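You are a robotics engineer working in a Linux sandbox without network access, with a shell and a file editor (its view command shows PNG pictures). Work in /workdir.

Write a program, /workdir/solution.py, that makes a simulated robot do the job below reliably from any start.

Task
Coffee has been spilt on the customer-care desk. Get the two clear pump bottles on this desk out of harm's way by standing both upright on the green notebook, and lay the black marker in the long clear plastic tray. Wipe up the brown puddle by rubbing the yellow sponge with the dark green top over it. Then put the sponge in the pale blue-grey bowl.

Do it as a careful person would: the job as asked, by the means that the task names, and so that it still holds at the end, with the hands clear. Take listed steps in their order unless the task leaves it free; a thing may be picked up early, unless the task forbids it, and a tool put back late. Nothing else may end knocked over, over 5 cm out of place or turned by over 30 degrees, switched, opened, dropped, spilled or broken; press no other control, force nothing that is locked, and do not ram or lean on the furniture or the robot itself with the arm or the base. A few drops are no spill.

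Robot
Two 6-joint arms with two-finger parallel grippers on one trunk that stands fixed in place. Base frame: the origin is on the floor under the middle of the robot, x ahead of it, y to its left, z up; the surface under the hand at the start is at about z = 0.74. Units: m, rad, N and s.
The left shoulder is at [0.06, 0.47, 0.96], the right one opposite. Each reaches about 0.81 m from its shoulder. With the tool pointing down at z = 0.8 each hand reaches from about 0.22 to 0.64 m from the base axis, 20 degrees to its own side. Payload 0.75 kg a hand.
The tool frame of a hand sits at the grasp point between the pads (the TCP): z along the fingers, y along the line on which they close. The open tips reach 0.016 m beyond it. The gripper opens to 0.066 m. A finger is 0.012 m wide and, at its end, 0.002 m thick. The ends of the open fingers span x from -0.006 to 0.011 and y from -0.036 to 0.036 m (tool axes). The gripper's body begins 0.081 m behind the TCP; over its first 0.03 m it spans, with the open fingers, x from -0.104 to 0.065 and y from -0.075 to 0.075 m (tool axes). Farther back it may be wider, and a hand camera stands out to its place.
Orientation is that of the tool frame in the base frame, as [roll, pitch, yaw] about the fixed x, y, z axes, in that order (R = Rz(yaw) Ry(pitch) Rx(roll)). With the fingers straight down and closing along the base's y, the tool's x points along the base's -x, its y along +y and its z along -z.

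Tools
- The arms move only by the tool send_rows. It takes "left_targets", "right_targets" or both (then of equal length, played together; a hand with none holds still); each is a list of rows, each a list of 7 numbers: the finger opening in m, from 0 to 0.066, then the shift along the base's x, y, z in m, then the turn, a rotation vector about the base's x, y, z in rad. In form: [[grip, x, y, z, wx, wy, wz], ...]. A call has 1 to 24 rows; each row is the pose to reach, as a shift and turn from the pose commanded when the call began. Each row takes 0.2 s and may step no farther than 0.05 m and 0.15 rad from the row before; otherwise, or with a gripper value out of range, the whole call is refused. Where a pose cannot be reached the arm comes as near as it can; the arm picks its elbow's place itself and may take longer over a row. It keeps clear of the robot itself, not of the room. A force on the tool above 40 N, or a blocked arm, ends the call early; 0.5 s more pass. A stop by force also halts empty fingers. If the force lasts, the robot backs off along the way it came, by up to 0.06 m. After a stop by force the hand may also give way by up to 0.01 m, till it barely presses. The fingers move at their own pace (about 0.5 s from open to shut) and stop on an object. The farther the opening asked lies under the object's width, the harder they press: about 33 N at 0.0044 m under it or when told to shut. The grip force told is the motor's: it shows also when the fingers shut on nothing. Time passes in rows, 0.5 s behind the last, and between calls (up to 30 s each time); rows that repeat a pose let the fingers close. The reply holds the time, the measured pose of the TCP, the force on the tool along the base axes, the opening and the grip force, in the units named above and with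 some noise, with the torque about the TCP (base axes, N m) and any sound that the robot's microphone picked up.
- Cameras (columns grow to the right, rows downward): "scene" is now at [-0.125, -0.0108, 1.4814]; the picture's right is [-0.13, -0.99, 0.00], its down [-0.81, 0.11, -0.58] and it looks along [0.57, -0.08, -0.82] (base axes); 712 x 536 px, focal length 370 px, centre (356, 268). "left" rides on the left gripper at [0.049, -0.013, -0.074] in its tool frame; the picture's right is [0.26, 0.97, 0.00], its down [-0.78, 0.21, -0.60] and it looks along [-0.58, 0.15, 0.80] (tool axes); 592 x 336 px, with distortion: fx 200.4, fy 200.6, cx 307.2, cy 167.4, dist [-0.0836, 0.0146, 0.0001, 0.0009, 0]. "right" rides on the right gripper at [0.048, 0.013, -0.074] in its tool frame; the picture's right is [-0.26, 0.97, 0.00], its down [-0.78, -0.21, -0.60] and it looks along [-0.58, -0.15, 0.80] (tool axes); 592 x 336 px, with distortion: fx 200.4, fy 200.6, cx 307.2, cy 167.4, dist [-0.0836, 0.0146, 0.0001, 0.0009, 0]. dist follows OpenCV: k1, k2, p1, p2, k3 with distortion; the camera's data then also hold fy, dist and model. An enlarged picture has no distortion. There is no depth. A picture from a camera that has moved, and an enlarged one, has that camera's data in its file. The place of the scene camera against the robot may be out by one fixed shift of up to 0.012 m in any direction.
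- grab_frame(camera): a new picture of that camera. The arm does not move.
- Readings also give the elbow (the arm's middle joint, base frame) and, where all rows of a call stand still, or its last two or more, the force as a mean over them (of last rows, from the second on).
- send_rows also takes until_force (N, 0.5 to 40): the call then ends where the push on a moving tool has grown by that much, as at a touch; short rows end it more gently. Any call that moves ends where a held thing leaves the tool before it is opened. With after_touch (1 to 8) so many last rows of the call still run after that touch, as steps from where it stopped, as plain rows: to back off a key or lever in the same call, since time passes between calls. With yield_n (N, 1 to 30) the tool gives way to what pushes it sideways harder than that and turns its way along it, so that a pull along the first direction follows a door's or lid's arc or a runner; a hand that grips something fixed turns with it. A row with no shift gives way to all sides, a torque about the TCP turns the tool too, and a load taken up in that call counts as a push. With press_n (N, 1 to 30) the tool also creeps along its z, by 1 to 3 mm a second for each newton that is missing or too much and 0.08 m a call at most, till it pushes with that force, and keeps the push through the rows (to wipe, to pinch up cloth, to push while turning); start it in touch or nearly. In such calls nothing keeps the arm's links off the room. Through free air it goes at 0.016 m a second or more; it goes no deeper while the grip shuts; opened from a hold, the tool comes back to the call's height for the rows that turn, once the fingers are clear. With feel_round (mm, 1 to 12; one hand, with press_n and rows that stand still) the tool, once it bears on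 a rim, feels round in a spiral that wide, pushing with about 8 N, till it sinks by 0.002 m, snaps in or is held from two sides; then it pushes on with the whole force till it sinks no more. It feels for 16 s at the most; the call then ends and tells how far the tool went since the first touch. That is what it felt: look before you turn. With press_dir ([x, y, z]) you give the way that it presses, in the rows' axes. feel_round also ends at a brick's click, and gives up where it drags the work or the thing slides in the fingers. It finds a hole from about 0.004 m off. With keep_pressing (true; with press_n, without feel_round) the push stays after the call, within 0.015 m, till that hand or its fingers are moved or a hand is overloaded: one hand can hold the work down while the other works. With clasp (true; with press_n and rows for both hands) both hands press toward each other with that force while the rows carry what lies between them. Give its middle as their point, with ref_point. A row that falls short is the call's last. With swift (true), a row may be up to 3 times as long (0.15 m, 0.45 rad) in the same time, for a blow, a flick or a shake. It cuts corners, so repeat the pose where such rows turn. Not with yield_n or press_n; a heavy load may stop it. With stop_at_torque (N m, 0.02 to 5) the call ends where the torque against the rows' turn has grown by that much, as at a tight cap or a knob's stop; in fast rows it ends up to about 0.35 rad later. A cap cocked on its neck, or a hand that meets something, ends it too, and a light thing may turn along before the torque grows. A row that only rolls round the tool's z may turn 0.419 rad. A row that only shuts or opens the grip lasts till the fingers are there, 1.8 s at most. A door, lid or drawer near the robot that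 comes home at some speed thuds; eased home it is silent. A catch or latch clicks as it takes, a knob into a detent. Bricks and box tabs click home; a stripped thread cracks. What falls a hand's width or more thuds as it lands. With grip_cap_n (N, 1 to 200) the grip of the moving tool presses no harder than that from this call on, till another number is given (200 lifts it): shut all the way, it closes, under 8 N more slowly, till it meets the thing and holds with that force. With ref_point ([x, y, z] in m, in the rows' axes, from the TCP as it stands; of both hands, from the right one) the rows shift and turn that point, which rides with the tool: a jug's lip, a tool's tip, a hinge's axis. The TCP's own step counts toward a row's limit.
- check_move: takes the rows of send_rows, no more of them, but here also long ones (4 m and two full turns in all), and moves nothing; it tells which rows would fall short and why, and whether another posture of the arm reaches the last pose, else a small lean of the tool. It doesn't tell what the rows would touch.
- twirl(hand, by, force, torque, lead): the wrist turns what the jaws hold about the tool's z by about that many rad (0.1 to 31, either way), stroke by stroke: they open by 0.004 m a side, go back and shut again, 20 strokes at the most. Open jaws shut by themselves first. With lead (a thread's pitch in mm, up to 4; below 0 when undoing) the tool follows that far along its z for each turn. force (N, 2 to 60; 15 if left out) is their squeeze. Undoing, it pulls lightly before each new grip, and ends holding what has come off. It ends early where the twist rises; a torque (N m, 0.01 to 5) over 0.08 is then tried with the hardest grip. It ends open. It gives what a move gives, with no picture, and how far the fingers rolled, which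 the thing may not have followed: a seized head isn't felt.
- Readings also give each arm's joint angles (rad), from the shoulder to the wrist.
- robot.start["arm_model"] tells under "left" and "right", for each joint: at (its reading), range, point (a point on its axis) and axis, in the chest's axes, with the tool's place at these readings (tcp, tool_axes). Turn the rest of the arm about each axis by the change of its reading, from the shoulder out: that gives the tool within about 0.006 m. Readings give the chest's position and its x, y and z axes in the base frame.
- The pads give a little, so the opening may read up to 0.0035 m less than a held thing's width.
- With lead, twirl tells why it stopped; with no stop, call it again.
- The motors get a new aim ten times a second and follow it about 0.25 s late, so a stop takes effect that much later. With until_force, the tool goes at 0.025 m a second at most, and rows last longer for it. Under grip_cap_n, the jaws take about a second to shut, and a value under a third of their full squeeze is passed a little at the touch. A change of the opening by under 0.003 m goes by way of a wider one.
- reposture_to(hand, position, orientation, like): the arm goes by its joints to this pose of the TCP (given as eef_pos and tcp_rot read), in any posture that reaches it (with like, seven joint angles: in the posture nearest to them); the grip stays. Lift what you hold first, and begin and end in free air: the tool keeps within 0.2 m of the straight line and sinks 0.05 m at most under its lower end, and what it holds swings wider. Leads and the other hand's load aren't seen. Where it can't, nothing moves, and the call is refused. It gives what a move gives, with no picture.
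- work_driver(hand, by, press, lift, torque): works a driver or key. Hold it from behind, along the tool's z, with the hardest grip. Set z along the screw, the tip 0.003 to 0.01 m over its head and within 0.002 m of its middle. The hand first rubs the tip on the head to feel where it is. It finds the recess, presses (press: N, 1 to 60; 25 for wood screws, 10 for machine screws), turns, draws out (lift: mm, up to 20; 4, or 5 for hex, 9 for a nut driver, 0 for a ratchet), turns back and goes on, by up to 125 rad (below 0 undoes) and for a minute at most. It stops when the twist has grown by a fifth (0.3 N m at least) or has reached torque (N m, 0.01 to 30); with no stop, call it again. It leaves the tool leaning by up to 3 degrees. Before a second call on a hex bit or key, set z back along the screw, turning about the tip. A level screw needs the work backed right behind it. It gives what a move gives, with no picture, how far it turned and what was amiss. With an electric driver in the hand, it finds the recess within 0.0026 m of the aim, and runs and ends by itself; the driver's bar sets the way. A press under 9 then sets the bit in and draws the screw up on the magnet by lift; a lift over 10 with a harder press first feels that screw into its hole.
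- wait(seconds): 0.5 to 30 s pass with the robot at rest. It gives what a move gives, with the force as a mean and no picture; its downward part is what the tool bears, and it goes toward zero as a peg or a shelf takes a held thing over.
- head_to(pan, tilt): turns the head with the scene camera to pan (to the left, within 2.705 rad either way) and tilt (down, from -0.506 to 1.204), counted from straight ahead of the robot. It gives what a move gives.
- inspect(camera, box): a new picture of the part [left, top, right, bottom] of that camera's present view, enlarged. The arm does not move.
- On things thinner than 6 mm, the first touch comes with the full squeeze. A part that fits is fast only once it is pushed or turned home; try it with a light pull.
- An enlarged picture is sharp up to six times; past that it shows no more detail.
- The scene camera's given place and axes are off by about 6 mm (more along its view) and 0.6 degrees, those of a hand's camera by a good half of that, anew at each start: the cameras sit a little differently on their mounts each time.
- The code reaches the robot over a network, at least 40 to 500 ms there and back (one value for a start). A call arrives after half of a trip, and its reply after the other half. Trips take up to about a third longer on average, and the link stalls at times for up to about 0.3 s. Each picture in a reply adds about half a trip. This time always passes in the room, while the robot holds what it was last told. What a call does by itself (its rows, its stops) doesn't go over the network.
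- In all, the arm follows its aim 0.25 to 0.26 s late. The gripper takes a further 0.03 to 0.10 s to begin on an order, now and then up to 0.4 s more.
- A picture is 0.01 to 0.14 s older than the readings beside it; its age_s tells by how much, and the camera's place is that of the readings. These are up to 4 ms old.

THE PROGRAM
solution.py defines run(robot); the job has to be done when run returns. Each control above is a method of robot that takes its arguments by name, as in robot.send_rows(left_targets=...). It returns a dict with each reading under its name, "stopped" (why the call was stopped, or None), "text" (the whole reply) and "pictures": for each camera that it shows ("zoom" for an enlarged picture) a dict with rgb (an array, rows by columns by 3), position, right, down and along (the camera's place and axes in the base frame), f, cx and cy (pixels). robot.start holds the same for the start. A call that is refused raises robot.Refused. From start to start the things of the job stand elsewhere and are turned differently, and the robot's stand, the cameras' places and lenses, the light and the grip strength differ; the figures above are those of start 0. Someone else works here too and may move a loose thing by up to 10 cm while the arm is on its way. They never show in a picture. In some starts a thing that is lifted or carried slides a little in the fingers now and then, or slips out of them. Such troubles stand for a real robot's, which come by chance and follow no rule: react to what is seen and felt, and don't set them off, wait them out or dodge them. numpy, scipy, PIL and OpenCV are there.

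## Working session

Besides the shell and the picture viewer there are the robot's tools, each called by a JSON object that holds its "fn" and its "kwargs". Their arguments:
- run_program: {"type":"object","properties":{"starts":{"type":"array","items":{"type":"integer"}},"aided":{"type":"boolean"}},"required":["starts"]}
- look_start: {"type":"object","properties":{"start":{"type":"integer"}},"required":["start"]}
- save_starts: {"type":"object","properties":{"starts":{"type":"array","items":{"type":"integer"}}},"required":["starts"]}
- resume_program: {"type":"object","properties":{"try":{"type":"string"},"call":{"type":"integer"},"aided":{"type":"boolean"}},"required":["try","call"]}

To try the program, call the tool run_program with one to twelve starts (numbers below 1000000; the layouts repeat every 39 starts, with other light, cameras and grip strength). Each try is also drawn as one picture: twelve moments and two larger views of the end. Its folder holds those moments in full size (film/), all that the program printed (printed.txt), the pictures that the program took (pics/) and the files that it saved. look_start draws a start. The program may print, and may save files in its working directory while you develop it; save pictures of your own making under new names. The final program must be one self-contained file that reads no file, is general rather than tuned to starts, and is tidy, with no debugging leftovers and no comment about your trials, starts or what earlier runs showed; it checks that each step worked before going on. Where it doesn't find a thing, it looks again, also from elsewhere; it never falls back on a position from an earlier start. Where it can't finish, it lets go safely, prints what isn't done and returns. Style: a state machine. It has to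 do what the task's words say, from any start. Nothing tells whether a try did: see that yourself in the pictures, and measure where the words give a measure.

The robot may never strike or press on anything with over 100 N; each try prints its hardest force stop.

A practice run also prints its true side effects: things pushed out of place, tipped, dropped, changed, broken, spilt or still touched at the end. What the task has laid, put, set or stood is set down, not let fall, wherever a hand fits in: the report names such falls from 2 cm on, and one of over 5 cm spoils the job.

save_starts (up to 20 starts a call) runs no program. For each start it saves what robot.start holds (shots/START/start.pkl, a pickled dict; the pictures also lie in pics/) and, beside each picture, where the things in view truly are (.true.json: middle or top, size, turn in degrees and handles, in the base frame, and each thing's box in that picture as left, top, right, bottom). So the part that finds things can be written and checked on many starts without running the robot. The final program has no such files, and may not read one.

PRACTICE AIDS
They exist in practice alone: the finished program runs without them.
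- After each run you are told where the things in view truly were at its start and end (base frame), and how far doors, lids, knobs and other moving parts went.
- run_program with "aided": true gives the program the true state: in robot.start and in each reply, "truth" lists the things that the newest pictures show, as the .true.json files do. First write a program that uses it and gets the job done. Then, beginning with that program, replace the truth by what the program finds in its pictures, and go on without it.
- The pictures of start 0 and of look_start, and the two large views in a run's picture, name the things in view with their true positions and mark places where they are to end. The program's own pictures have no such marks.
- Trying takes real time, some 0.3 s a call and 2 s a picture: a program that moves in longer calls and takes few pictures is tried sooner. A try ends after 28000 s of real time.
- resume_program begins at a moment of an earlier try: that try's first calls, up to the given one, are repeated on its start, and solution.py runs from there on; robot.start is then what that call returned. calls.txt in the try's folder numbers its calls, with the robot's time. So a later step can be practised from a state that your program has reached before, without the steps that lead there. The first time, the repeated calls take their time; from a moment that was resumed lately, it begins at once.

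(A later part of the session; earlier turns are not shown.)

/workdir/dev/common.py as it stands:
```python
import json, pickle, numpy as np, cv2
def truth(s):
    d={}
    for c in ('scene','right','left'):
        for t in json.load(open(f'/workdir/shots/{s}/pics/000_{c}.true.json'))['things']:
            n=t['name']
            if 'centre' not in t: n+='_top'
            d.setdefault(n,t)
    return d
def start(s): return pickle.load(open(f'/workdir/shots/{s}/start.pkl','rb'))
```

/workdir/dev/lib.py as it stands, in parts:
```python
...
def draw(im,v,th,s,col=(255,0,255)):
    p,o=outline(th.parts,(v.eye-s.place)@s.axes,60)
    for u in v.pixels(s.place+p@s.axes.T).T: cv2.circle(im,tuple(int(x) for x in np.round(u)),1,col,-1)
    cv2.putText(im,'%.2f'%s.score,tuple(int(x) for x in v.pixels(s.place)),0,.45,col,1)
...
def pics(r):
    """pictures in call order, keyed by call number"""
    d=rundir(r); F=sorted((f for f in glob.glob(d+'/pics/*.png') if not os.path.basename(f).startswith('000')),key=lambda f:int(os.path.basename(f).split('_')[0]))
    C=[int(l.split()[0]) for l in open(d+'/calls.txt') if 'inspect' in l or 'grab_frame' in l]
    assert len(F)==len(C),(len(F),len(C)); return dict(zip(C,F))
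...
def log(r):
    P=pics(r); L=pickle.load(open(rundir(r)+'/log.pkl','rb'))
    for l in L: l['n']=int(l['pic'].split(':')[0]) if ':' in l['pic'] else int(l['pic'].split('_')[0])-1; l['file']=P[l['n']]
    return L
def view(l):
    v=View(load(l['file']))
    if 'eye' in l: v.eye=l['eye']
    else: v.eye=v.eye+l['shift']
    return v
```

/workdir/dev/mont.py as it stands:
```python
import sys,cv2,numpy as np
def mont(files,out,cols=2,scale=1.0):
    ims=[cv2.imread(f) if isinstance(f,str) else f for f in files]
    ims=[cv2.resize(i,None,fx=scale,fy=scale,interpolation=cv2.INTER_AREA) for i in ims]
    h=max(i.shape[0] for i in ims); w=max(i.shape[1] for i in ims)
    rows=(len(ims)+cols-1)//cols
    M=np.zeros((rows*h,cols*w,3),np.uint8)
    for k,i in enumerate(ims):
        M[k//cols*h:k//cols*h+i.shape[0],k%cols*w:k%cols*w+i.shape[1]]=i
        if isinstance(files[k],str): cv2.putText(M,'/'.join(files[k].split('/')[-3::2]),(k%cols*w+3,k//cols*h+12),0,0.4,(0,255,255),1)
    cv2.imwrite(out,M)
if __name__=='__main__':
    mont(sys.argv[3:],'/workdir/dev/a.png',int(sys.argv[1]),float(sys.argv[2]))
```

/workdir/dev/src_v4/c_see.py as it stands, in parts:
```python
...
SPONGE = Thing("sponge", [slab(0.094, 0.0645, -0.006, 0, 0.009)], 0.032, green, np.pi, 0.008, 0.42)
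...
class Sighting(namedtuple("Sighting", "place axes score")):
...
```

{"fn": "run_program", "kwargs": {"starts": [15,24,25,26,27,28,30,31,34,35], "aided": true}}

```text
start 15: the program ran to its end; ended at 352 s after 197 calls; force stops 0; side effects: none; picture: runs/030_start15/film.png
truly, at the start (base frame, m): front sanitizer bottle middle [0.547, 0.059, 0.835], turned 172.0 degrees; notebook middle [0.331, 0.297, 0.746], turned -51.0 degrees; back sanitizer bottle middle [0.576, -0.034, 0.831], turned 124.0 degrees; marker middle [0.48, -0.233, 0.749], turned -180.0 degrees; acrylic pen tray top [0.402, -0.33, 0.743], turned 180.0 degrees; sponge middle [0.281, 0.074, 0.756]; plastic bowl middle [0.322, -0.164, 0.768], turned 88.0 degrees; front sanitizer bottle pump middle [0.55, 0.061, 0.95], slid to -0.0 (shut 0.0, open 0.013); back sanitizer bottle pump middle [0.573, -0.031, 0.942], slid to -0.0 (shut 0.0, open 0.013); extension card middle [0.56, 0.26, 0.74], turned -94.0 degrees; ticket card middle [0.57, 0.42, 0.74], turned -87.0 degrees; acrylic pen tray middle [0.402, -0.33, 0.764], turned 180.0 degrees; marker cap middle [0.479, -0.281, 0.75], turned -180.0 degrees
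truly, at the end (base frame, m): front sanitizer bottle middle [0.369, 0.304, 0.848], turned -175.0 degrees; notebook middle [0.331, 0.297, 0.746], turned -51.0 degrees; back sanitizer bottle middle [0.281, 0.249, 0.844], turned 124.0 degrees; marker middle [0.408, -0.332, 0.753], turned 93.0 degrees; acrylic pen tray top [0.402, -0.331, 0.743], turned -180.0 degrees; sponge middle [0.323, -0.164, 0.76]; plastic bowl middle [0.323, -0.164, 0.768], turned 88.0 degrees; front sanitizer bottle pump middle [0.372, 0.307, 0.963], slid to -0.0 (shut 0.0, open 0.013); back sanitizer bottle pump middle [0.279, 0.253, 0.955], slid to -0.0 (shut 0.0, open 0.013); marker cap middle [0.361, -0.334, 0.754], turned 93.0 degrees; acrylic pen tray middle [0.402, -0.331, 0.764], turned -180.0 degrees; ticket card middle [0.57, 0.42, 0.74], turned -87.0 degrees; mug middle [0.59, 0.73, 0.787], turned 20.0 degrees
truly, parts that move: front sanitizer bottle pump slides from 0 (shut) to 13 (open) mm: -0 at the start, -0 to -0 on the way, -0 at the end; back sanitizer bottle pump slides from 0 (shut) to 13 (open) mm: -0 at the start, -0 to -0 on the way, -0 at the end; escape key slides from 0 (shut) to 3 (open) mm: 0 at the start, 0 to 0 on the way, 0 at the end; tick key slides from 0 (shut) to 3 (open) mm: 0 at the start, 0 to 0 on the way, 0 at the end; one key slides from 0 (shut) to 3 (open) mm: 0 at the start, 0 to 0 on the way, 0 at the end; function one key slides from 0 (shut) to 3 (open) mm: 0 at the start, 0 to 0 on the way, 0 at the end; tab key slides from 0 (shut) to 3 (open) mm: 0 at the start, 0 to 0 on the way, 0 at the end; caps key slides from 0 (shut) to 3 (open) mm: 0 at the start, 0 to 0 on the way, 0 at the end
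The job is done.

start 24: the program ran to its end; ended at 478 s after 241 calls; force stops 0; side effects: sponge tipped; sponge was laid on the spill, not wiped over it; picture: runs/030_start24/film.png
truly, at the start (base frame, m): front sanitizer bottle middle [0.552, 0.028, 0.835], turned 41.0 degrees; notebook middle [0.327, 0.18, 0.746], turned 62.0 degrees; back sanitizer bottle middle [0.572, -0.152, 0.831], turned -164.0 degrees; marker middle [0.48, -0.233, 0.749], turned -180.0 degrees; acrylic pen tray top [0.402, -0.33, 0.743], turned 180.0 degrees; sponge middle [0.262, -0.004, 0.756]; plastic bowl middle [0.34, -0.16, 0.768], turned 180.0 degrees; back sanitizer bottle pump middle [0.568, -0.154, 0.942], slid to -0.0 (shut 0.0, open 0.013); front sanitizer bottle pump middle [0.552, 0.024, 0.95], slid to -0.0 (shut 0.0, open 0.013); acrylic pen tray middle [0.402, -0.33, 0.764], turned 180.0 degrees; marker cap middle [0.479, -0.281, 0.75], turned -180.0 degrees; control key middle [0.591, -0.334, 0.754], slid to 0.0 (shut 0.0, open 0.003); shift key middle [0.609, -0.324, 0.755], slid to 0.0 (shut 0.0, open 0.003); function key middle [0.611, -0.348, 0.754], slid to 0.0 (shut 0.0, open 0.003); caps key middle [0.616, -0.306, 0.756], slid to 0.0 (shut 0.0, open 0.003); tab key middle [0.625, -0.289, 0.757], slid to 0.0 (shut 0.0, open 0.003)
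truly, at the end (base frame, m): front sanitizer bottle middle [0.3, 0.217, 0.848], turned 32.0 degrees; notebook middle [0.327, 0.18, 0.746], turned 62.0 degrees; back sanitizer bottle middle [0.348, 0.15, 0.844], turned -132.0 degrees; marker middle [0.408, -0.33, 0.753], turned 96.0 degrees; acrylic pen tray top [0.403, -0.33, 0.743], turned -180.0 degrees; sponge middle [0.24, -0.005, 0.773]; plastic bowl middle [0.34, -0.16, 0.768], turned 180.0 degrees; front sanitizer bottle pump middle [0.299, 0.212, 0.963], slid to -0.0 (shut 0.0, open 0.013); marker cap middle [0.361, -0.334, 0.754], turned 96.0 degrees; acrylic pen tray middle [0.403, -0.33, 0.764], turned -180.0 degrees; back sanitizer bottle pump middle [0.345, 0.147, 0.955], slid to -0.0 (shut 0.0, open 0.013); ticket card middle [0.57, 0.42, 0.74], turned -87.0 degrees; mug middle [0.59, 0.73, 0.787], turned 20.0 degrees
truly, parts that move: back sanitizer bottle pump slides from 0 (shut) to 13 (open) mm: -0 at the start, -0 to -0 on the way, -0 at the end; front sanitizer bottle pump slides from 0 (shut) to 13 (open) mm: -0 at the start, -0 to -0 on the way, -0 at the end; control key slides from 0 (shut) to 3 (open) mm: 0 at the start, 0 to 0 on the way, 0 at the end; shift key slides from 0 (shut) to 3 (open) mm: 0 at the start, 0 to 0 on the way, 0 at the end; function key slides from 0 (shut) to 3 (open) mm: 0 at the start, 0 to 0 on the way, 0 at the end; caps key slides from 0 (shut) to 3 (open) mm: 0 at the start, 0 to 0 on the way, 0 at the end; tab key slides from 0 (shut) to 3 (open) mm: 0 at the start, 0 to 0 on the way, 0 at the end; alt key slides from 0 (shut) to 3 (open) mm: 0 at the start, 0 to 0 on the way, 0 at the end
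Setback in fetch_sponge: the fingers do not hold the sponge
Setback in survey: not to be seen: sponge
Setback in survey: not to be seen: sponge
Setback in survey: not to be seen: sponge
Setback in survey: not to be seen: sponge
Not done: wiping up the puddle; putting the sponge in the bowl

start 25: the program ran to its end; ended at 335 s after 174 calls; force stops 0; side effects: none; picture: runs/030_start25/film.png
truly, at the start (base frame, m): front sanitizer bottle middle [0.554, 0.021, 0.835], turned 177.0 degrees; notebook middle [0.331, 0.202, 0.746], turned -58.0 degrees; back sanitizer bottle middle [0.565, -0.065, 0.831], turned 23.0 degrees; marker middle [0.48, -0.233, 0.749], turned -180.0 degrees; acrylic pen tray top [0.403, -0.33, 0.743], turned -180.0 degrees; sponge middle [0.278, -0.011, 0.756]; plastic bowl middle [0.34, -0.16, 0.768], turned -180.0 degrees; mug middle [0.59, 0.73, 0.787], turned 20.0 degrees; back sanitizer bottle pump middle [0.569, -0.063, 0.942], slid to -0.0 (shut 0.0, open 0.013); front sanitizer bottle pump middle [0.557, 0.024, 0.95], slid to -0.0 (shut 0.0, open 0.013); coaching phone speaker key middle [0.641, 0.831, 0.78], slid to 0.0 (shut 0.0, open 0.002); coaching phone mute key middle [0.658, 0.831, 0.801], slid to 0.0 (shut 0.0, open 0.002); coaching phone hold key middle [0.676, 0.831, 0.823], slid to 0.0 (shut 0.0, open 0.002); acrylic pen tray middle [0.403, -0.33, 0.764], turned -180.0 degrees; coaching phone hash key middle [0.641, 0.865, 0.78], slid to 0.0 (shut 0.0, open 0.002); coaching phone nine key middle [0.653, 0.865, 0.795], slid to 0.0 (shut 0.0, open 0.002)
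truly, at the end (base frame, m): front sanitizer bottle middle [0.368, 0.236, 0.848], turned -177.0 degrees; notebook middle [0.331, 0.202, 0.746], turned -58.0 degrees; back sanitizer bottle middle [0.294, 0.164, 0.844], turned 54.0 degrees; marker middle [0.413, -0.333, 0.753], turned 92.0 degrees; acrylic pen tray top [0.403, -0.331, 0.743], turned -180.0 degrees; sponge middle [0.337, -0.158, 0.761]; plastic bowl middle [0.337, -0.159, 0.768], turned 178.0 degrees; front sanitizer bottle pump middle [0.37, 0.239, 0.963], slid to -0.0 (shut 0.0, open 0.013); back sanitizer bottle pump middle [0.296, 0.168, 0.955], slid to -0.0 (shut 0.0, open 0.013); marker cap middle [0.365, -0.333, 0.754], turned 92.0 degrees; acrylic pen tray middle [0.403, -0.331, 0.764], turned -180.0 degrees; ticket card middle [0.57, 0.42, 0.74], turned -87.0 degrees; mug middle [0.59, 0.73, 0.787], turned 20.0 degrees
truly, parts that move: back sanitizer bottle pump slides from 0 (shut) to 13 (open) mm: -0 at the start, -0 to -0 on the way, -0 at the end; front sanitizer bottle pump slides from 0 (shut) to 13 (open) mm: -0 at the start, -0 to -0 on the way, -0 at the end; coaching phone speaker key slides from 0 (shut) to 2 (open) mm: 0 at the start, 0 to 0 on the way, 0 at the end; coaching phone mute key slides from 0 (shut) to 2 (open) mm: 0 at the start, 0 to 0 on the way, 0 at the end; coaching phone hold key slides from 0 (shut) to 2 (open) mm: 0 at the start, 0 to 0 on the way, 0 at the end; coaching phone hash key slides from 0 (shut) to 2 (open) mm: 0 at the start, 0 to 0 on the way, 0 at the end; coaching phone nine key slides from 0 (shut) to 2 (open) mm: 0 at the start, 0 to 0 on the way, 0 at the end; escape key slides from 0 (shut) to 3 (open) mm: 0 at the start, 0 to 0 on the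 way, 0 at the end
The job is done.

start 26: the program ran to its end; ended at 338 s after 178 calls; force stops 0; side effects: none; picture: runs/030_start26/film.png
truly, at the start (base frame, m): front sanitizer bottle middle [0.54, 0.081, 0.835], turned 63.0 degrees; notebook middle [0.402, 0.33, 0.746], turned -164.0 degrees; back sanitizer bottle middle [0.63, 0.054, 0.831], turned -74.0 degrees; marker middle [0.48, -0.183, 0.749], turned -180.0 degrees; acrylic pen tray top [0.403, -0.28, 0.743], turned -180.0 degrees; sponge middle [0.31, 0.092, 0.756]; plastic bowl middle [0.356, -0.106, 0.768], turned -12.0 degrees; front sanitizer bottle pump middle [0.541, 0.077, 0.95], slid to -0.0 (shut 0.0, open 0.013); back sanitizer bottle pump middle [0.631, 0.05, 0.942], slid to -0.0 (shut 0.0, open 0.013); acrylic pen tray middle [0.403, -0.28, 0.764], turned -180.0 degrees; marker cap middle [0.479, -0.23, 0.75], turned -180.0 degrees; extension card middle [0.56, 0.31, 0.74], turned -94.0 degrees; tick key middle [0.632, -0.22, 0.758], slid to 0.0 (shut 0.0, open 0.003); escape key middle [0.644, -0.202, 0.759], slid to 0.0 (shut 0.0, open 0.003); control key middle [0.591, -0.284, 0.754], slid to 0.0 (shut 0.0, open 0.003); tab key middle [0.625, -0.238, 0.757], slid to 0.0 (shut 0.0, open 0.003)
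truly, at the end (base frame, m): front sanitizer bottle middle [0.387, 0.275, 0.848], turned 71.0 degrees; notebook middle [0.402, 0.33, 0.746], turned -164.0 degrees; back sanitizer bottle middle [0.395, 0.375, 0.844], turned -54.0 degrees; marker middle [0.409, -0.283, 0.753], turned 93.0 degrees; acrylic pen tray top [0.402, -0.283, 0.743], turned -178.0 degrees; sponge middle [0.344, -0.102, 0.76]; plastic bowl middle [0.344, -0.102, 0.768], turned -3.0 degrees; back sanitizer bottle pump middle [0.398, 0.372, 0.955], slid to -0.0 (shut 0.0, open 0.013); front sanitizer bottle pump middle [0.388, 0.271, 0.963], slid to -0.0 (shut 0.0, open 0.013); marker cap middle [0.362, -0.285, 0.754], turned 93.0 degrees; acrylic pen tray middle [0.402, -0.283, 0.764], turned -178.0 degrees; ticket card middle [0.57, 0.47, 0.74], turned -87.0 degrees
truly, parts that move: front sanitizer bottle pump slides from 0 (shut) to 13 (open) mm: -0 at the start, -0 to -0 on the way, -0 at the end; back sanitizer bottle pump slides from 0 (shut) to 13 (open) mm: -0 at the start, -0 to -0 on the way, -0 at the end; tick key slides from 0 (shut) to 3 (open) mm: 0 at the start, 0 to 0 on the way, 0 at the end; escape key slides from 0 (shut) to 3 (open) mm: 0 at the start, 0 to 0 on the way, 0 at the end; control key slides from 0 (shut) to 3 (open) mm: 0 at the start, 0 to 0 on the way, 0 at the end; tab key slides from 0 (shut) to 3 (open) mm: 0 at the start, 0 to 0 on the way, 0 at the end; caps key slides from 0 (shut) to 3 (open) mm: 0 at the start, 0 to 0 on the way, 0 at the end; one key slides from 0 (shut) to 3 (open) mm: 0 at the start, 0 to 0 on the way, 0 at the end
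The job is done.

start 27: the program ran to its end; ended at 386 s after 184 calls; force stops 0; side effects: none; picture: runs/030_start27/film.png
truly, at the start (base frame, m): front sanitizer bottle middle [0.564, 0.069, 0.835], turned 179.0 degrees; notebook middle [0.353, 0.266, 0.746], turned 177.0 degrees; back sanitizer bottle middle [0.61, -0.05, 0.831], turned 81.0 degrees; marker middle [0.53, -0.233, 0.749], turned -180.0 degrees; acrylic pen tray top [0.452, -0.33, 0.743], turned 180.0 degrees; sponge middle [0.339, 0.007, 0.756]; plastic bowl middle [0.384, -0.172, 0.768], turned 105.0 degrees; back sanitizer bottle pump middle [0.61, -0.046, 0.942], slid to -0.0 (shut 0.0, open 0.013); front sanitizer bottle pump middle [0.567, 0.072, 0.95], slid to -0.0 (shut 0.0, open 0.013); acrylic pen tray middle [0.452, -0.33, 0.764], turned 180.0 degrees; mug middle [0.64, 0.73, 0.787], turned 20.0 degrees; marker cap middle [0.529, -0.281, 0.75], turned -180.0 degrees
truly, at the end (base frame, m): front sanitizer bottle middle [0.356, 0.312, 0.848], turned -171.0 degrees; notebook middle [0.353, 0.266, 0.746], turned 177.0 degrees; back sanitizer bottle middle [0.33, 0.227, 0.844], turned 112.0 degrees; marker middle [0.457, -0.338, 0.753], turned 92.0 degrees; acrylic pen tray top [0.452, -0.336, 0.743], turned -179.0 degrees; sponge middle [0.39, -0.167, 0.763]; plastic bowl middle [0.387, -0.175, 0.768], turned 103.0 degrees; front sanitizer bottle pump middle [0.358, 0.315, 0.963], slid to -0.0 (shut 0.0, open 0.013); back sanitizer bottle pump middle [0.328, 0.23, 0.955], slid to -0.0 (shut 0.0, open 0.013); marker cap middle [0.409, -0.339, 0.754], turned 92.0 degrees; acrylic pen tray middle [0.452, -0.336, 0.764], turned -179.0 degrees
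truly, parts that move: back sanitizer bottle pump slides from 0 (shut) to 13 (open) mm: -0 at the start, -0 to -0 on the way, -0 at the end; front sanitizer bottle pump slides from 0 (shut) to 13 (open) mm: -0 at the start, -0 to -0 on the way, -0 at the end; escape key slides from 0 (shut) to 3 (open) mm: 0 at the start, 0 to 0 on the way, 0 at the end; tick key slides from 0 (shut) to 3 (open) mm: 0 at the start, 0 to 0 on the way, 0 at the end; one key slides from 0 (shut) to 3 (open) mm: 0 at the start, 0 to 0 on the way, 0 at the end; tab key slides from 0 (shut) to 3 (open) mm: 0 at the start, 0 to 0 on the way, 0 at the end; caps key slides from 0 (shut) to 3 (open) mm: 0 at the start, 0 to 0 on the way, 0 at the end; shift key slides from 0 (shut) to 3 (open) mm: 0 at the start, 0 to 0 on the way, 0 at the end
The job is done.

start 28: the program ran to its end; ended at 352 s after 181 calls; force stops 0; side effects: none; picture: runs/030_start28/film.png
truly, at the start (base frame, m): front sanitizer bottle middle [0.484, -0.028, 0.835], turned -77.0 degrees; notebook middle [0.328, 0.139, 0.746], turned -1.0 degrees; back sanitizer bottle middle [0.622, -0.067, 0.831], turned -6.0 degrees; marker middle [0.43, -0.333, 0.749], turned -180.0 degrees; acrylic pen tray top [0.352, -0.43, 0.743], turned 180.0 degrees; sponge middle [0.267, -0.071, 0.756]; plastic bowl middle [0.29, -0.26, 0.768], turned 180.0 degrees; front sanitizer bottle pump middle [0.48, -0.026, 0.95], slid to -0.0 (shut 0.0, open 0.013); back sanitizer bottle pump middle [0.626, -0.067, 0.942], slid to -0.0 (shut 0.0, open 0.013); extension card middle [0.51, 0.16, 0.74], turned -94.0 degrees; marker cap middle [0.429, -0.38, 0.75], turned -180.0 degrees; acrylic pen tray middle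 [0.352, -0.43, 0.764], turned 180.0 degrees; tick key middle [0.582, -0.37, 0.758], slid to 0.0 (shut 0.0, open 0.003); escape key middle [0.594, -0.352, 0.759], slid to 0.0 (shut 0.0, open 0.003); tab key middle [0.575, -0.389, 0.757], slid to 0.0 (shut 0.0, open 0.003); control key middle [0.541, -0.434, 0.754], slid to 0.0 (shut 0.0, open 0.003)
truly, at the end (base frame, m): front sanitizer bottle middle [0.339, 0.187, 0.848], turned -73.0 degrees; notebook middle [0.328, 0.139, 0.746], turned -1.0 degrees; back sanitizer bottle middle [0.325, 0.089, 0.844], turned 23.0 degrees; marker middle [0.357, -0.431, 0.753], turned 94.0 degrees; acrylic pen tray top [0.353, -0.431, 0.743], turned -180.0 degrees; sponge middle [0.284, -0.259, 0.761]; plastic bowl middle [0.286, -0.259, 0.768], turned -180.0 degrees; acrylic pen tray middle [0.353, -0.431, 0.764], turned -180.0 degrees; marker cap middle [0.309, -0.434, 0.754], turned 94.0 degrees; front sanitizer bottle pump middle [0.336, 0.189, 0.963], slid to -0.0 (shut 0.0, open 0.013); mug middle [0.54, 0.63, 0.787], turned 20.0 degrees; control key middle [0.541, -0.434, 0.754], slid to 0.0 (shut 0.0, open 0.003); function key middle [0.561, -0.448, 0.754], slid to 0.0 (shut 0.0, open 0.003); shift key middle [0.559, -0.424, 0.755], slid to 0.0 (shut 0.0, open 0.003); alt key middle [0.58, -0.461, 0.754], slid to 0.0 (shut 0.0, open 0.003); caps key middle [0.566, -0.406, 0.756], slid to 0.0 (shut 0.0, open 0.003)
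truly, parts that move: front sanitizer bottle pump slides from 0 (shut) to 13 (open) mm: -0 at the start, -0 to -0 on the way, -0 at the end; back sanitizer bottle pump slides from 0 (shut) to 13 (open) mm: -0 at the start, -0 to -0 on the way, -0 at the end; tick key slides from 0 (shut) to 3 (open) mm: 0 at the start, 0 to 0 on the way, 0 at the end; escape key slides from 0 (shut) to 3 (open) mm: 0 at the start, 0 to 0 on the way, 0 at the end; tab key slides from 0 (shut) to 3 (open) mm: 0 at the start, 0 to 0 on the way, 0 at the end; control key slides from 0 (shut) to 3 (open) mm: 0 at the start, 0 to 0 on the way, 0 at the end; function key slides from 0 (shut) to 3 (open) mm: 0 at the start, 0 to 0 on the way, 0 at the end; shift key slides from 0 (shut) to 3 (open) mm: 0 at the start, 0 to 0 on the way, 0 at the end
The job is done.

start 30: the program ran to its end; ended at 372 s after 192 calls; force stops 0; side effects: none; picture: runs/030_start30/film.png
truly, at the start (base frame, m): front sanitizer bottle middle [0.593, -0.008, 0.835], turned 93.0 degrees; notebook middle [0.432, 0.178, 0.746], turned -66.0 degrees; back sanitizer bottle middle [0.67, -0.133, 0.831], turned 125.0 degrees; marker middle [0.53, -0.283, 0.749], turned -180.0 degrees; acrylic pen tray top [0.452, -0.38, 0.743], turned 180.0 degrees; sponge middle [0.305, -0.048, 0.756]; plastic bowl middle [0.39, -0.21, 0.768], turned 180.0 degrees; acrylic pen tray middle [0.452, -0.38, 0.764], turned 180.0 degrees; marker cap middle [0.529, -0.331, 0.75], turned -180.0 degrees; back sanitizer bottle pump middle [0.667, -0.13, 0.942], slid to -0.0 (shut 0.0, open 0.013); front sanitizer bottle pump middle [0.596, -0.011, 0.95], slid to -0.0 (shut 0.0, open 0.013); control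 key middle [0.641, -0.384, 0.754], slid to 0.0 (shut 0.0, open 0.003); caps key middle [0.666, -0.356, 0.756], slid to 0.0 (shut 0.0, open 0.003); shift key middle [0.659, -0.374, 0.755], slid to 0.0 (shut 0.0, open 0.003); tab key middle [0.675, -0.339, 0.757], slid to 0.0 (shut 0.0, open 0.003); tick key middle [0.682, -0.32, 0.758], slid to 0.0 (shut 0.0, open 0.003)
truly, at the end (base frame, m): front sanitizer bottle middle [0.475, 0.209, 0.848], turned 103.0 degrees; notebook middle [0.432, 0.178, 0.746], turned -66.0 degrees; back sanitizer bottle middle [0.401, 0.145, 0.844], turned 158.0 degrees; marker middle [0.463, -0.377, 0.753], turned 90.0 degrees; acrylic pen tray top [0.452, -0.377, 0.743], turned 179.0 degrees; sponge middle [0.388, -0.206, 0.76]; plastic bowl middle [0.388, -0.206, 0.768], turned 179.0 degrees; front sanitizer bottle pump middle [0.478, 0.207, 0.963], slid to -0.0 (shut 0.0, open 0.013); marker cap middle [0.415, -0.376, 0.754], turned 90.0 degrees; acrylic pen tray middle [0.452, -0.377, 0.764], turned 179.0 degrees; back sanitizer bottle pump middle [0.397, 0.147, 0.955], slid to -0.0 (shut 0.0, open 0.013)
truly, parts that move: back sanitizer bottle pump slides from 0 (shut) to 13 (open) mm: -0 at the start, -0 to -0 on the way, -0 at the end; front sanitizer bottle pump slides from 0 (shut) to 13 (open) mm: -0 at the start, -0 to -0 on the way, -0 at the end; control key slides from 0 (shut) to 3 (open) mm: 0 at the start, 0 to 0 on the way, 0 at the end; caps key slides from 0 (shut) to 3 (open) mm: 0 at the start, 0 to 0 on the way, 0 at the end; shift key slides from 0 (shut) to 3 (open) mm: 0 at the start, 0 to 0 on the way, 0 at the end; tab key slides from 0 (shut) to 3 (open) mm: 0 at the start, 0 to 0 on the way, 0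 at the end; tick key slides from 0 (shut) to 3 (open) mm: 0 at the start, 0 to 0 on the way, 0 at the end; escape key slides from 0 (shut) to 3 (open) mm: 0 at the start, 0 to 0 on the way, 0 at the end
The job is done.

start 31: the program ran to its end; ended at 361 s after 182 calls; force stops 0; side effects: sponge was dropped, not set down; sponge was let fall 5 cm into its place; picture: runs/030_start31/film.png
truly, at the start (base frame, m): front sanitizer bottle middle [0.532, 0.01, 0.835], turned 81.0 degrees; notebook middle [0.386, 0.201, 0.746], turned 160.0 degrees; back sanitizer bottle middle [0.558, -0.143, 0.831], turned 124.0 degrees; marker middle [0.48, -0.283, 0.749], turned -180.0 degrees; acrylic pen tray top [0.402, -0.38, 0.743], turned 180.0 degrees; sponge middle [0.282, 0.005, 0.756]; plastic bowl middle [0.335, -0.197, 0.768], turned 154.0 degrees; back sanitizer bottle pump middle [0.555, -0.14, 0.942], slid to -0.0 (shut 0.0, open 0.013); front sanitizer bottle pump middle [0.534, 0.006, 0.95], slid to -0.0 (shut 0.0, open 0.013); acrylic pen tray middle [0.402, -0.38, 0.764], turned 180.0 degrees; marker cap middle [0.479, -0.331, 0.75], turned -180.0 degrees; control key middle [0.591, -0.384, 0.754], slid to 0.0 (shut 0.0, open 0.003); extension card middle [0.56, 0.21, 0.74], turned -94.0 degrees; caps key middle [0.616, -0.356, 0.756], slid to 0.0 (shut 0.0, open 0.003); tick key middle [0.632, -0.32, 0.758], slid to 0.0 (shut 0.0, open 0.003); tab key middle [0.625, -0.339, 0.757], slid to 0.0 (shut 0.0, open 0.003)
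truly, at the end (base frame, m): front sanitizer bottle middle [0.383, 0.255, 0.848], turned 91.0 degrees; notebook middle [0.386, 0.201, 0.746], turned 160.0 degrees; back sanitizer bottle middle [0.377, 0.146, 0.844], turned 153.0 degrees; marker middle [0.404, -0.379, 0.753], turned 98.0 degrees; acrylic pen tray top [0.404, -0.378, 0.743], turned -179.0 degrees; sponge middle [0.327, -0.206, 0.763]; plastic bowl middle [0.329, -0.199, 0.768], turned 154.0 degrees; front sanitizer bottle pump middle [0.386, 0.252, 0.963], slid to -0.0 (shut 0.0, open 0.013); marker cap middle [0.356, -0.384, 0.754], turned 98.0 degrees; acrylic pen tray middle [0.404, -0.378, 0.764], turned -179.0 degrees; back sanitizer bottle pump middle [0.373, 0.148, 0.955], slid to -0.0 (shut 0.0, open 0.013); mug middle [0.59, 0.68, 0.787], turned 20.0 degrees; control key middle [0.591, -0.384, 0.754], slid to 0.0 (shut 0.0, open 0.003); ticket card middle [0.57, 0.37, 0.74], turned -87.0 degrees
truly, parts that move: back sanitizer bottle pump slides from 0 (shut) to 13 (open) mm: -0 at the start, -0 to -0 on the way, -0 at the end; front sanitizer bottle pump slides from 0 (shut) to 13 (open) mm: -0 at the start, -0 to -0 on the way, -0 at the end; control key slides from 0 (shut) to 3 (open) mm: 0 at the start, 0 to 0 on the way, 0 at the end; caps key slides from 0 (shut) to 3 (open) mm: 0 at the start, 0 to 0 on the way, 0 at the end; tick key slides from 0 (shut) to 3 (open) mm: 0 at the start, 0 to 0 on the way, 0 at the end; tab key slides from 0 (shut) to 3 (open) mm: 0 at the start, 0 to 0 on the way, 0 at the end; shift key slides from 0 (shut) to 3 (open) mm: 0 at the start, 0 to 0 on the way, 0 at the end; escape key slides from 0 (shut) to 3 (open) mm: 0 at the start, 0 to 0 on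 the way, 0 at the end
The job is done.

start 34: the program ran to its end; ended at 340 s after 181 calls; force stops 0; side effects: none; picture: runs/030_start34/film.png
truly, at the start (base frame, m): front sanitizer bottle middle [0.534, 0.122, 0.835], turned 17.0 degrees; notebook middle [0.35, 0.298, 0.746], turned -82.0 degrees; back sanitizer bottle middle [0.638, 0.092, 0.831], turned 32.0 degrees; marker middle [0.48, -0.183, 0.749], turned -180.0 degrees; acrylic pen tray top [0.403, -0.28, 0.743], turned -180.0 degrees; sponge middle [0.3, 0.068, 0.756]; plastic bowl middle [0.341, -0.125, 0.768], turned -63.0 degrees; front sanitizer bottle pump middle [0.532, 0.118, 0.95], slid to -0.0 (shut 0.0, open 0.013); extension card middle [0.56, 0.31, 0.74], turned -94.0 degrees; back sanitizer bottle pump middle [0.641, 0.094, 0.942], slid to -0.0 (shut 0.0, open 0.013); ticket card middle [0.57, 0.47, 0.74], turned -87.0 degrees; acrylic pen tray middle [0.403, -0.28, 0.764], turned -180.0 degrees; pencil middle [0.68, 0.459, 0.743], turned -180.0 degrees; marker cap middle [0.479, -0.23, 0.75], turned -180.0 degrees; pencil middle [0.715, 0.455, 0.743], turned 178.0 degrees; pencil middle [0.751, 0.451, 0.743], turned 175.0 degrees
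truly, at the end (base frame, m): front sanitizer bottle middle [0.387, 0.313, 0.848], turned 29.0 degrees; notebook middle [0.35, 0.298, 0.746], turned -82.0 degrees; back sanitizer bottle middle [0.293, 0.281, 0.844], turned 26.0 degrees; marker middle [0.408, -0.284, 0.753], turned 88.0 degrees; acrylic pen tray top [0.403, -0.282, 0.743], turned 178.0 degrees; sponge middle [0.333, -0.134, 0.763]; plastic bowl middle [0.326, -0.129, 0.768], turned -59.0 degrees; front sanitizer bottle pump middle [0.386, 0.309, 0.963], slid to -0.0 (shut 0.0, open 0.013); back sanitizer bottle pump middle [0.296, 0.283, 0.955], slid to -0.0 (shut 0.0, open 0.013); marker cap middle [0.36, -0.282, 0.754], turned 88.0 degrees; acrylic pen tray middle [0.403, -0.282, 0.764], turned 178.0 degrees; ticket card middle [0.57, 0.47, 0.74], turned -87.0 degrees
truly, parts that move: front sanitizer bottle pump slides from 0 (shut) to 13 (open) mm: -0 at the start, -0 to -0 on the way, -0 at the end; back sanitizer bottle pump slides from 0 (shut) to 13 (open) mm: -0 at the start, -0 to -0 on the way, -0 at the end; escape key slides from 0 (shut) to 3 (open) mm: 0 at the start, 0 to 0 on the way, 0 at the end; tick key slides from 0 (shut) to 3 (open) mm: 0 at the start, 0 to 0 on the way, 0 at the end; one key slides from 0 (shut) to 3 (open) mm: 0 at the start, 0 to 0 on the way, 0 at the end; tab key slides from 0 (shut) to 3 (open) mm: 0 at the start, 0 to 0 on the way, 0 at the end; function one key slides from 0 (shut) to 3 (open) mm: 0 at the start, 0 to 0 on the way, 0 at the end; function two key slides from 0 (shut) to 3 (open) mm: 0 at the start, 0 to 0 on the way, 0 at the end
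The job is done.

start 35: the program ran to its end; ended at 358 s after 181 calls; force stops 0; side effects: none; picture: runs/030_start35/film.png
truly, at the start (base frame, m): front sanitizer bottle middle [0.57, -0.026, 0.835], turned 177.0 degrees; notebook middle [0.352, 0.175, 0.746], turned 169.0 degrees; back sanitizer bottle middle [0.622, -0.144, 0.831], turned 170.0 degrees; marker middle [0.53, -0.333, 0.749], turned -180.0 degrees; acrylic pen tray top [0.453, -0.43, 0.743], turned -180.0 degrees; sponge middle [0.333, -0.028, 0.756]; plastic bowl middle [0.381, -0.243, 0.768], turned 83.0 degrees; acrylic pen tray middle [0.453, -0.43, 0.764], turned -180.0 degrees; marker cap middle [0.529, -0.38, 0.75], turned -180.0 degrees; front sanitizer bottle pump middle [0.573, -0.023, 0.95], slid to -0.0 (shut 0.0, open 0.013); back sanitizer bottle pump middle [0.618, -0.144, 0.942], slid to -0.0 (shut 0.0, open 0.013); control key middle [0.641, -0.434, 0.754], slid to 0.0 (shut 0.0, open 0.003); shift key middle [0.66, -0.424, 0.755], slid to 0.0 (shut 0.0, open 0.003); caps key middle [0.666, -0.406, 0.756], slid to 0.0 (shut 0.0, open 0.003); tab key middle [0.675, -0.388, 0.757], slid to 0.0 (shut 0.0, open 0.003); function key middle [0.661, -0.448, 0.754], slid to 0.0 (shut 0.0, open 0.003)
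truly, at the end (base frame, m): front sanitizer bottle middle [0.379, 0.217, 0.848], turned -177.0 degrees; notebook middle [0.352, 0.175, 0.746], turned 169.0 degrees; back sanitizer bottle middle [0.337, 0.142, 0.844], turned -151.0 degrees; marker middle [0.463, -0.433, 0.753], turned 89.0 degrees; acrylic pen tray top [0.453, -0.432, 0.743], turned 179.0 degrees; sponge middle [0.379, -0.24, 0.761]; plastic bowl middle [0.38, -0.24, 0.768], turned 83.0 degrees; front sanitizer bottle pump middle [0.381, 0.22, 0.963], slid to -0.0 (shut 0.0, open 0.013); marker cap middle [0.416, -0.432, 0.754], turned 89.0 degrees; acrylic pen tray middle [0.453, -0.432, 0.764], turned 179.0 degrees; back sanitizer bottle pump middle [0.333, 0.14, 0.955], slid to -0.0 (shut 0.0, open 0.013); mug middle [0.64, 0.63, 0.787], turned 20.0 degrees
truly, parts that move: front sanitizer bottle pump slides from 0 (shut) to 13 (open) mm: -0 at the start, -0 to -0 on the way, -0 at the end; back sanitizer bottle pump slides from 0 (shut) to 13 (open) mm: -0 at the start, -0 to -0 on the way, -0 at the end; control key slides from 0 (shut) to 3 (open) mm: 0 at the start, 0 to 0 on the way, 0 at the end; shift key slides from 0 (shut) to 3 (open) mm: 0 at the start, 0 to 0 on the way, 0 at the end; caps key slides from 0 (shut) to 3 (open) mm: 0 at the start, 0 to 0 on the way, 0 at the end; tab key slides from 0 (shut) to 3 (open) mm: 0 at the start, 0 to 0 on the way, 0 at the end; function key slides from 0 (shut) to 3 (open) mm: 0 at the start, 0 to 0 on the way, 0 at the end; tick key slides from 0 (shut) to 3 (open) mm: 0 at the start, 0 to 0 on the way, 0 at the end
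The job is done.
```

```bash
cd /workdir/runs; for r in 24 31; do echo == $r; awk '/STATE fetch_sponge/{n++} n==1' 030_start$r/out.txt | grep -v "find\|puddle" | cut -c1-150 | awk '/STATE survey/{exit} {print}'; done
```

```text
== 24
137 STATE fetch_sponge t=253 cpu 52
139   go r [ 0.2582 -0.018   0.86  ] p80 s38 n3 err [ 1.  -0.5 -0.5] F [-0.9, -0.2, -2.4] gap 0.066 0.0
140  moved bowl 0.0 0.50 [ 0.3358 -0.1646  0.796 ] h-17 tilt0.0 [-4. -5. 28.]
141  see 141:right sponge 0.96 [ 0.2599 -0.0124  0.7694] h100 tilt1.0 [-2. -8. 13.]
142   go r [ 0.2599 -0.0124  0.8144] p80 s34 n1 err [1.3 0.4 0.9] F [-2.3, -3.2, -1.3] gap 0.066 0.1
143  see 143:right sponge 0.95 [ 0.2638 -0.0125  0.7686] h99 tilt1.0 [ 2. -9. 13.]
144   go r [ 0.2638 -0.0125  0.7986] p80 s33 n1 err [1.5 1.  1.2] F [-3.7, -6.2, -1.2] gap 0.066 0.1
145  see 145:right sponge 0.96 [ 0.2648 -0.0125  0.7689] h99 tilt1.0 [ 3. -8. 13.]
145  shift [-0.0007 -0.015   0.    ]
146   go r [ 0.2767 -0.0104  0.8028] p80 s35 n1 err [ 0.  -1.   0.1] F [-8.9, -12.9, -1.2] gap 0.066 0.1
147 MOVED sponge [0.262, -0.004, 0.756] [0.228, -0.007, 0.772] None
148   go r [ 0.253  -0.0143  0.7652] p80 s32 n4 err [-1.  -0.1  0. ] F [0.3, 1.8, -1.1] gap 0.066 0.1
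149 MOVED sponge [0.228, -0.007, 0.772] [0.24, -0.005, 0.773] None
149  jaws 0.046 gap 0.0459 0.1
149 SETBACK Setback('the fingers do not hold the sponge')
149 STATE recover t=284 cpu 53
151   go r [ 0.2515 -0.0152  0.7655] p80 s32 n1 err [0.  0.1 0. ] F [1.0, 1.3, 0.6] gap 0.0459 0.0
152  jaws 0.066 gap 0.066 0.1
153   go r [ 0.254  -0.0271  0.8347] p80 s33 n1 err [-0.8 -0.2 -1.2] F [0.5, -0.6, -2.2] gap 0.066 0.0
== 31
134 STATE fetch_sponge t=238 cpu 49
136   go r [0.2843 0.0023 0.86  ] p90 s63 n3 err [0.1 0.5 5.7] F [2.6, 6.0, 1.1] gap 0.0659 0.0
137  moved bowl 0.0 0.87 [ 0.3306 -0.1944  0.796 ] h-24 tilt0.0 [-4.  3. 28.]
138  see 138:right sponge 0.96 [0.2729 0.0086 0.7765] h122 tilt1.7 [-9.  4. 21.]
139   go r [0.2729 0.0086 0.8215] p90 s56 n1 err [-2.3  0.3  0.6] F [-3.1, -8.7, -1.2] gap 0.0659 0.0
140  see 140:right sponge 0.93 [0.2756 0.0055 0.7735] h122 tilt1.9 [-6.  0. 18.]
141   go r [0.2756 0.0055 0.8035] p90 s56 n1 err [ 0.9 -1.2 -0.8] F [-4.4, -10.8, -1.7] gap 0.0659 0.1
142  see 142:right sponge 0.96 [0.2781 0.0045 0.774 ] h121 tilt2.4 [-4. -1. 18.]
142  shift [-0.0066  0.0091  0.    ]
143   go r [0.2663 0.0008 0.8077] p90 s55 n1 err [-0.1 -0.1 -0.6] F [0.6, 1.9, -1.8] gap 0.0659 0.0
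144 MOVED sponge [0.282, 0.005, 0.756] [0.292, 0.009, 0.756] None
145   go r [0.2867 0.0133 0.77  ] p90 s57 n4 err [-0.4 -1.5 -3.4] F [0.3, -0.5, -1.9] gap 0.0659 0.0
146  jaws 0.046 gap 0.0477 5.1
147 MOVED sponge [0.293, 0.009, 0.756] [0.294, 0.009, 0.779] None
147   go r [0.2864 0.012  0.7918] p90 s57 n1 err [ 0.5 -0.5 -1.3] F [0.9, 3.6, -2.3] gap 0.0474 5.2
147 STATE wipe t=270 cpu 51
149   go r [ 0.4147 -0.1089  0.7916] p90 s-106 n3 err [-1.1 -1.3 -2.5] F [7.5, 7.3, -2.4] gap 0.0474 5.6
150   go r [ 0.4147 -0.1089  0.7736] p90 s-106 n1 err [-0.7 -0.4 -1. ] F [-4.6, -4.3, -1.8] gap 0.0474 4.8
151   go r [ 0.4147 -0.1089  0.7686] p90 s-106 n1 err [0.  0.1 0. ] F [-4.8, -5.3, -0.6] gap 0.0474 5.1
152   go r [ 0.4147 -0.1089  0.7636] p90 s-106 n1 err [0.3 0.2 2. ] F [-2.5, -3.7, 1.0] gap 0.0477 4.7
153   go r [ 0.4147 -0.1089  0.7586] p90 s-106 n1 err [1.3 0.1 4.4] F [-4.9, -4.3, 4.1] gap 0.0477 5.6
154   go r [ 0.416  -0.1088  0.763 ] p90 s-105 n1 err [ 0.  -0.1  1.2] F [-6.4, -5.2, 1.1] gap 0.0477 5.4
154  lower True [ 0.416  -0.1089  0.7642]
157   go r [ 0.458  -0.0489  0.7592] p90 s-107 n11 err [ 4.5 -1.3  3.7] F [10.3, 6.9, 0.4] gap 0.0477 4.9
158   go r [ 0.4625 -0.0502  0.7879] p90 s-107 n1 err [-0.6 -1.1 -1.9] F [12.7, 12.8, -2.6] gap 0.0474 5.2
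158  unswept 0 1091
158 STATE stow_sponge t=304 cpu 51
159  moved bowl 0.003962160586494406 0.86 [ 0.3274 -0.2027  0.796 ] h-25 tilt0.0 [-5. -4. 28.]
161   go r [ 0.3274 -0.2027  0.845 ] p90 s0 n3 err [2.3 1.4 1.6] F [3.2, 1.6, 0.7] gap 0.0474 5.0
162  moved bowl 0.0 0.43 [ 0.3274 -0.2027  0.796 ] h-25 tilt0.0 [-5. -4. 28.]
163  stains 163:zoom 0
164   go r [ 0.3274 -0.2027  0.7816] p90 s0 n1 err [-1.5 -1.4 -0.2] F [-0.5, -3.4, -0.8] gap 0.0474 5.6
165   go r [ 0.3274 -0.2027  0.7766] p90 s0 n1 err [-0.9 -0.8  0.1] F [-5.5, -6.8, -1.5] gap 0.0474 5.0
166   go r [ 0.3274 -0.2027  0.7716] p90 s0 n1 err [-0.6  0.1 -0.8] F [-5.0, -6.7, -1.1] gap 0.0474 5.3
167   go r [ 0.3274 -0.2027  0.7666] p90 s0 n1 err [0.3 1.2 1.1] F [5.6, 4.3, 0.9] gap 0.0477 4.8
168   go r [ 0.3274 -0.2027  0.7616] p90 s0 n1 err [0.5 1.3 2.3] F [5.6, 5.2, 3.4] gap 0.0477 5.5
169   go r [ 0.3274 -0.2027  0.7566] p90 s0 n1 err [0.8 1.7 6. ] F [-2.6, -2.8, 6.8] gap 0.0477 5.4
170   go r [ 0.3282 -0.201   0.7626] p90 s0 n1 err [0.2 0.1 0.2] F [1.7, 3.1, 0.6] gap 0.0477 5.4
170  lower True [ 0.3284 -0.2009  0.7628]
170 STATE shed_sponge t=327 cpu 52
171  jaws 0.066 gap 0.0655 0.0
173   go r [ 0.3284 -0.2009  0.8048] p89 s0 n7 err [-0.9 -0.7 -0.5] F [3.3, 1.5, -4.9] gap 0.0655 0.0
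174  see 174:right sponge 0.95 [ 0.3273 -0.2017  0.7805] h43 tilt15.5 [-1. -3. 15.]
176 MOVED sponge [0.329, -0.199, 0.761] [0.331, -0.198, 0.787] None
176   go r [ 0.3284 -0.2009  0.8048] p89 s0 n7 err [-1.   0.8 -0.3] F [-0.2, -1.0, -3.1] gap 0.0659 0.6
177  see 177:right sponge 0.49 [ 0.3498 -0.2036  0.7614] h133 tilt12.7 [ 19.  -6. -26.]
178 MOVED sponge [0.331, -0.198, 0.787] [0.333, -0.2, 0.824] None
178   go r [ 0.3284 -0.2009  0.8428] p89 s0 n1 err [-0.7  0.  -1.2] F [1.8, 1.7, -1.9] gap 0.0659 0.3
```

```bash
cd /workdir/dev && python - <<'EOF'
from lib import *
ims=[]
for r,ns in (('030_start24',(143,145)),('030_start31',(142,174,177))):
    L=log(r)
    for l in L:
        if l['n'] in ns and l.get('kind')=='close':
            v=view(l); im=cv2.imread(l['file']); s=Sighting(*l['fits'][0]); draw(im,v,SPONGE,s); cv2.putText(im,r[-2:]+':%d'%l['n'],(5,25),0,.9,(0,255,255),2); ims.append(im)
P=pics('030_start24'); n=[k for k in P if k>153][1]; im=cv2.imread(P[n]); ims.append(cv2.resize(im[130:534,:],(592,336)))
mont(ims,'a.png',2,1.1)
EOF
```

```text
(no output)
```

View /workdir/dev/a.png

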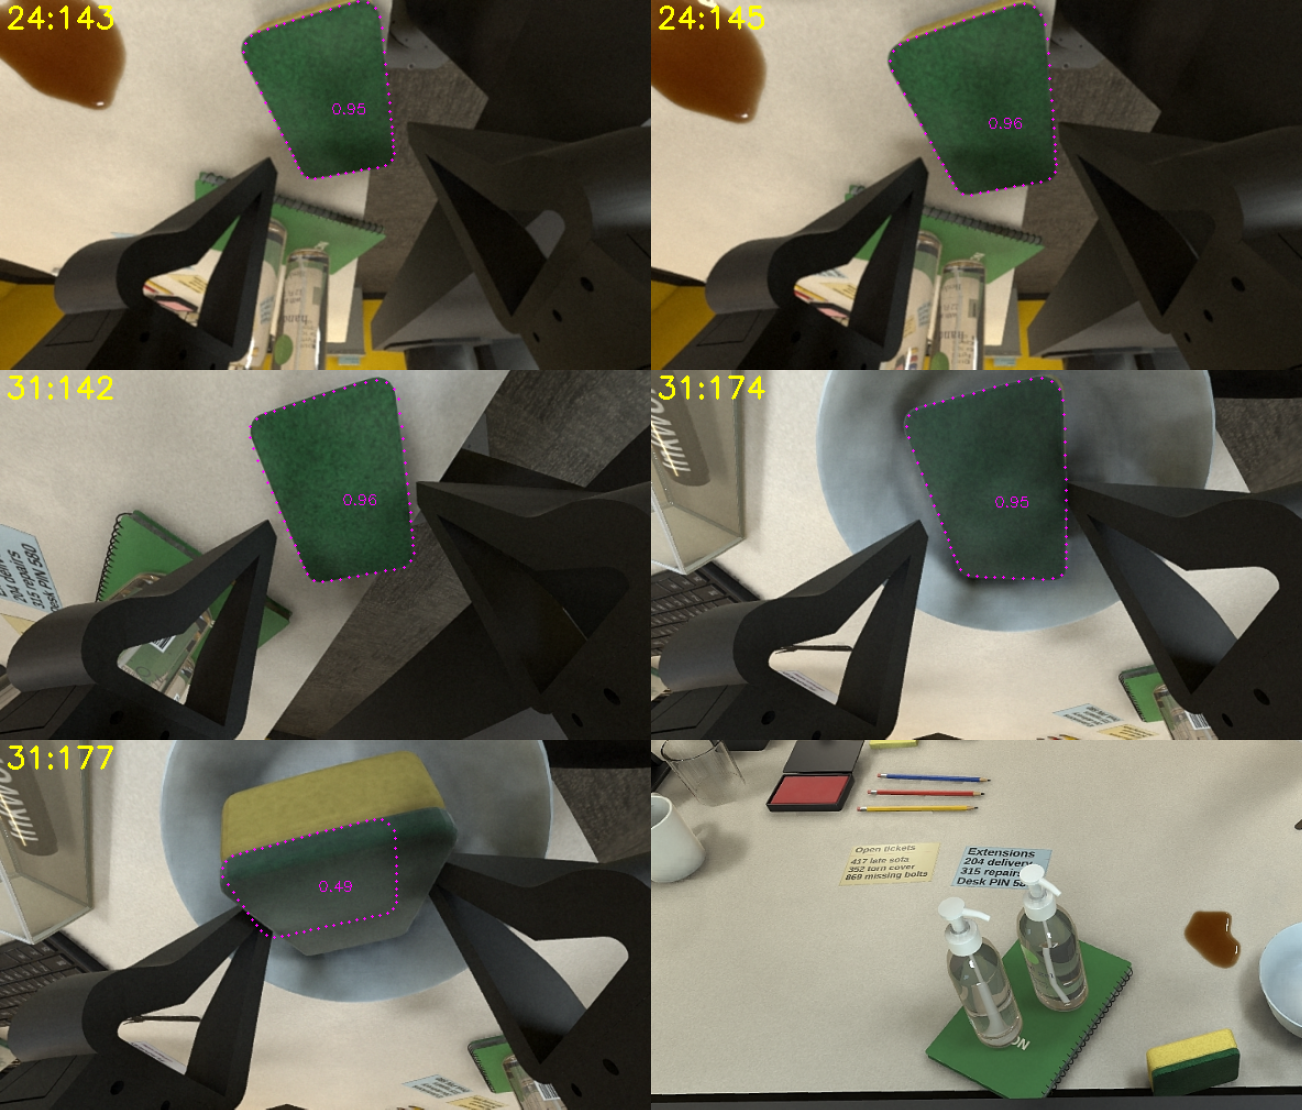

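```bash
cd /workdir/dev && cat probe7.py | head -40; sed -n '144,149p' ../runs/030_start24/calls.txt; python -c "
from lib import *
T=truth(24); print(T['sponge']); print([k for k in T])"
```

```text
_go=Arm.go
def go(s,*p,**k):
    if len(p)==4 and k.get('step')==.005:
        for q in p:
            _go(s,q,**k); v=JOB.eyes.hand_view(s); t=SPY.T['sponge']; A=turn(UP*s.heading(s.pose))
            say('STAGE','tips',*[np.round(1000*(s.place+s.axes@[.003,y,TIP]-t['centre'])@A) for y in(-.033,.033)],t['centre'],t['top_z'],'q',s.posture)
    else: _go(s,*p,**k)
Arm.go=go
_ji=Job.__init__
def ji(s,r):
    global JOB
    JOB=s; _ji(s,r)
Job.__init__=ji; Job.wipe=lambda s:None
144 272.1 s send_rows
145 272.3 s grab_frame
146 275.4 s send_rows
147 281.0 s send_rows
148 282.3 s send_rows
149 283.6 s send_rows
{'name': 'sponge', 'centre': [0.262, -0.004, 0.756], 'corners': [[0.244, -0.055, 0.743], [0.302, -0.041, 0.757], [0.28, 0.047, 0.769], [0.222, 0.032, 0.757]], 'top_z': 0.772, 'box': [333, 330, 371, 363]}
['front sanitizer bottle', 'notebook', 'back sanitizer bottle', 'marker', 'acrylic pen tray_top', 'sponge', 'plastic bowl', 'back sanitizer bottle pump', 'front sanitizer bottle pump', 'acrylic pen tray', 'marker cap', 'control key', 'shift key', 'function key', 'caps key', 'tab key']
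```

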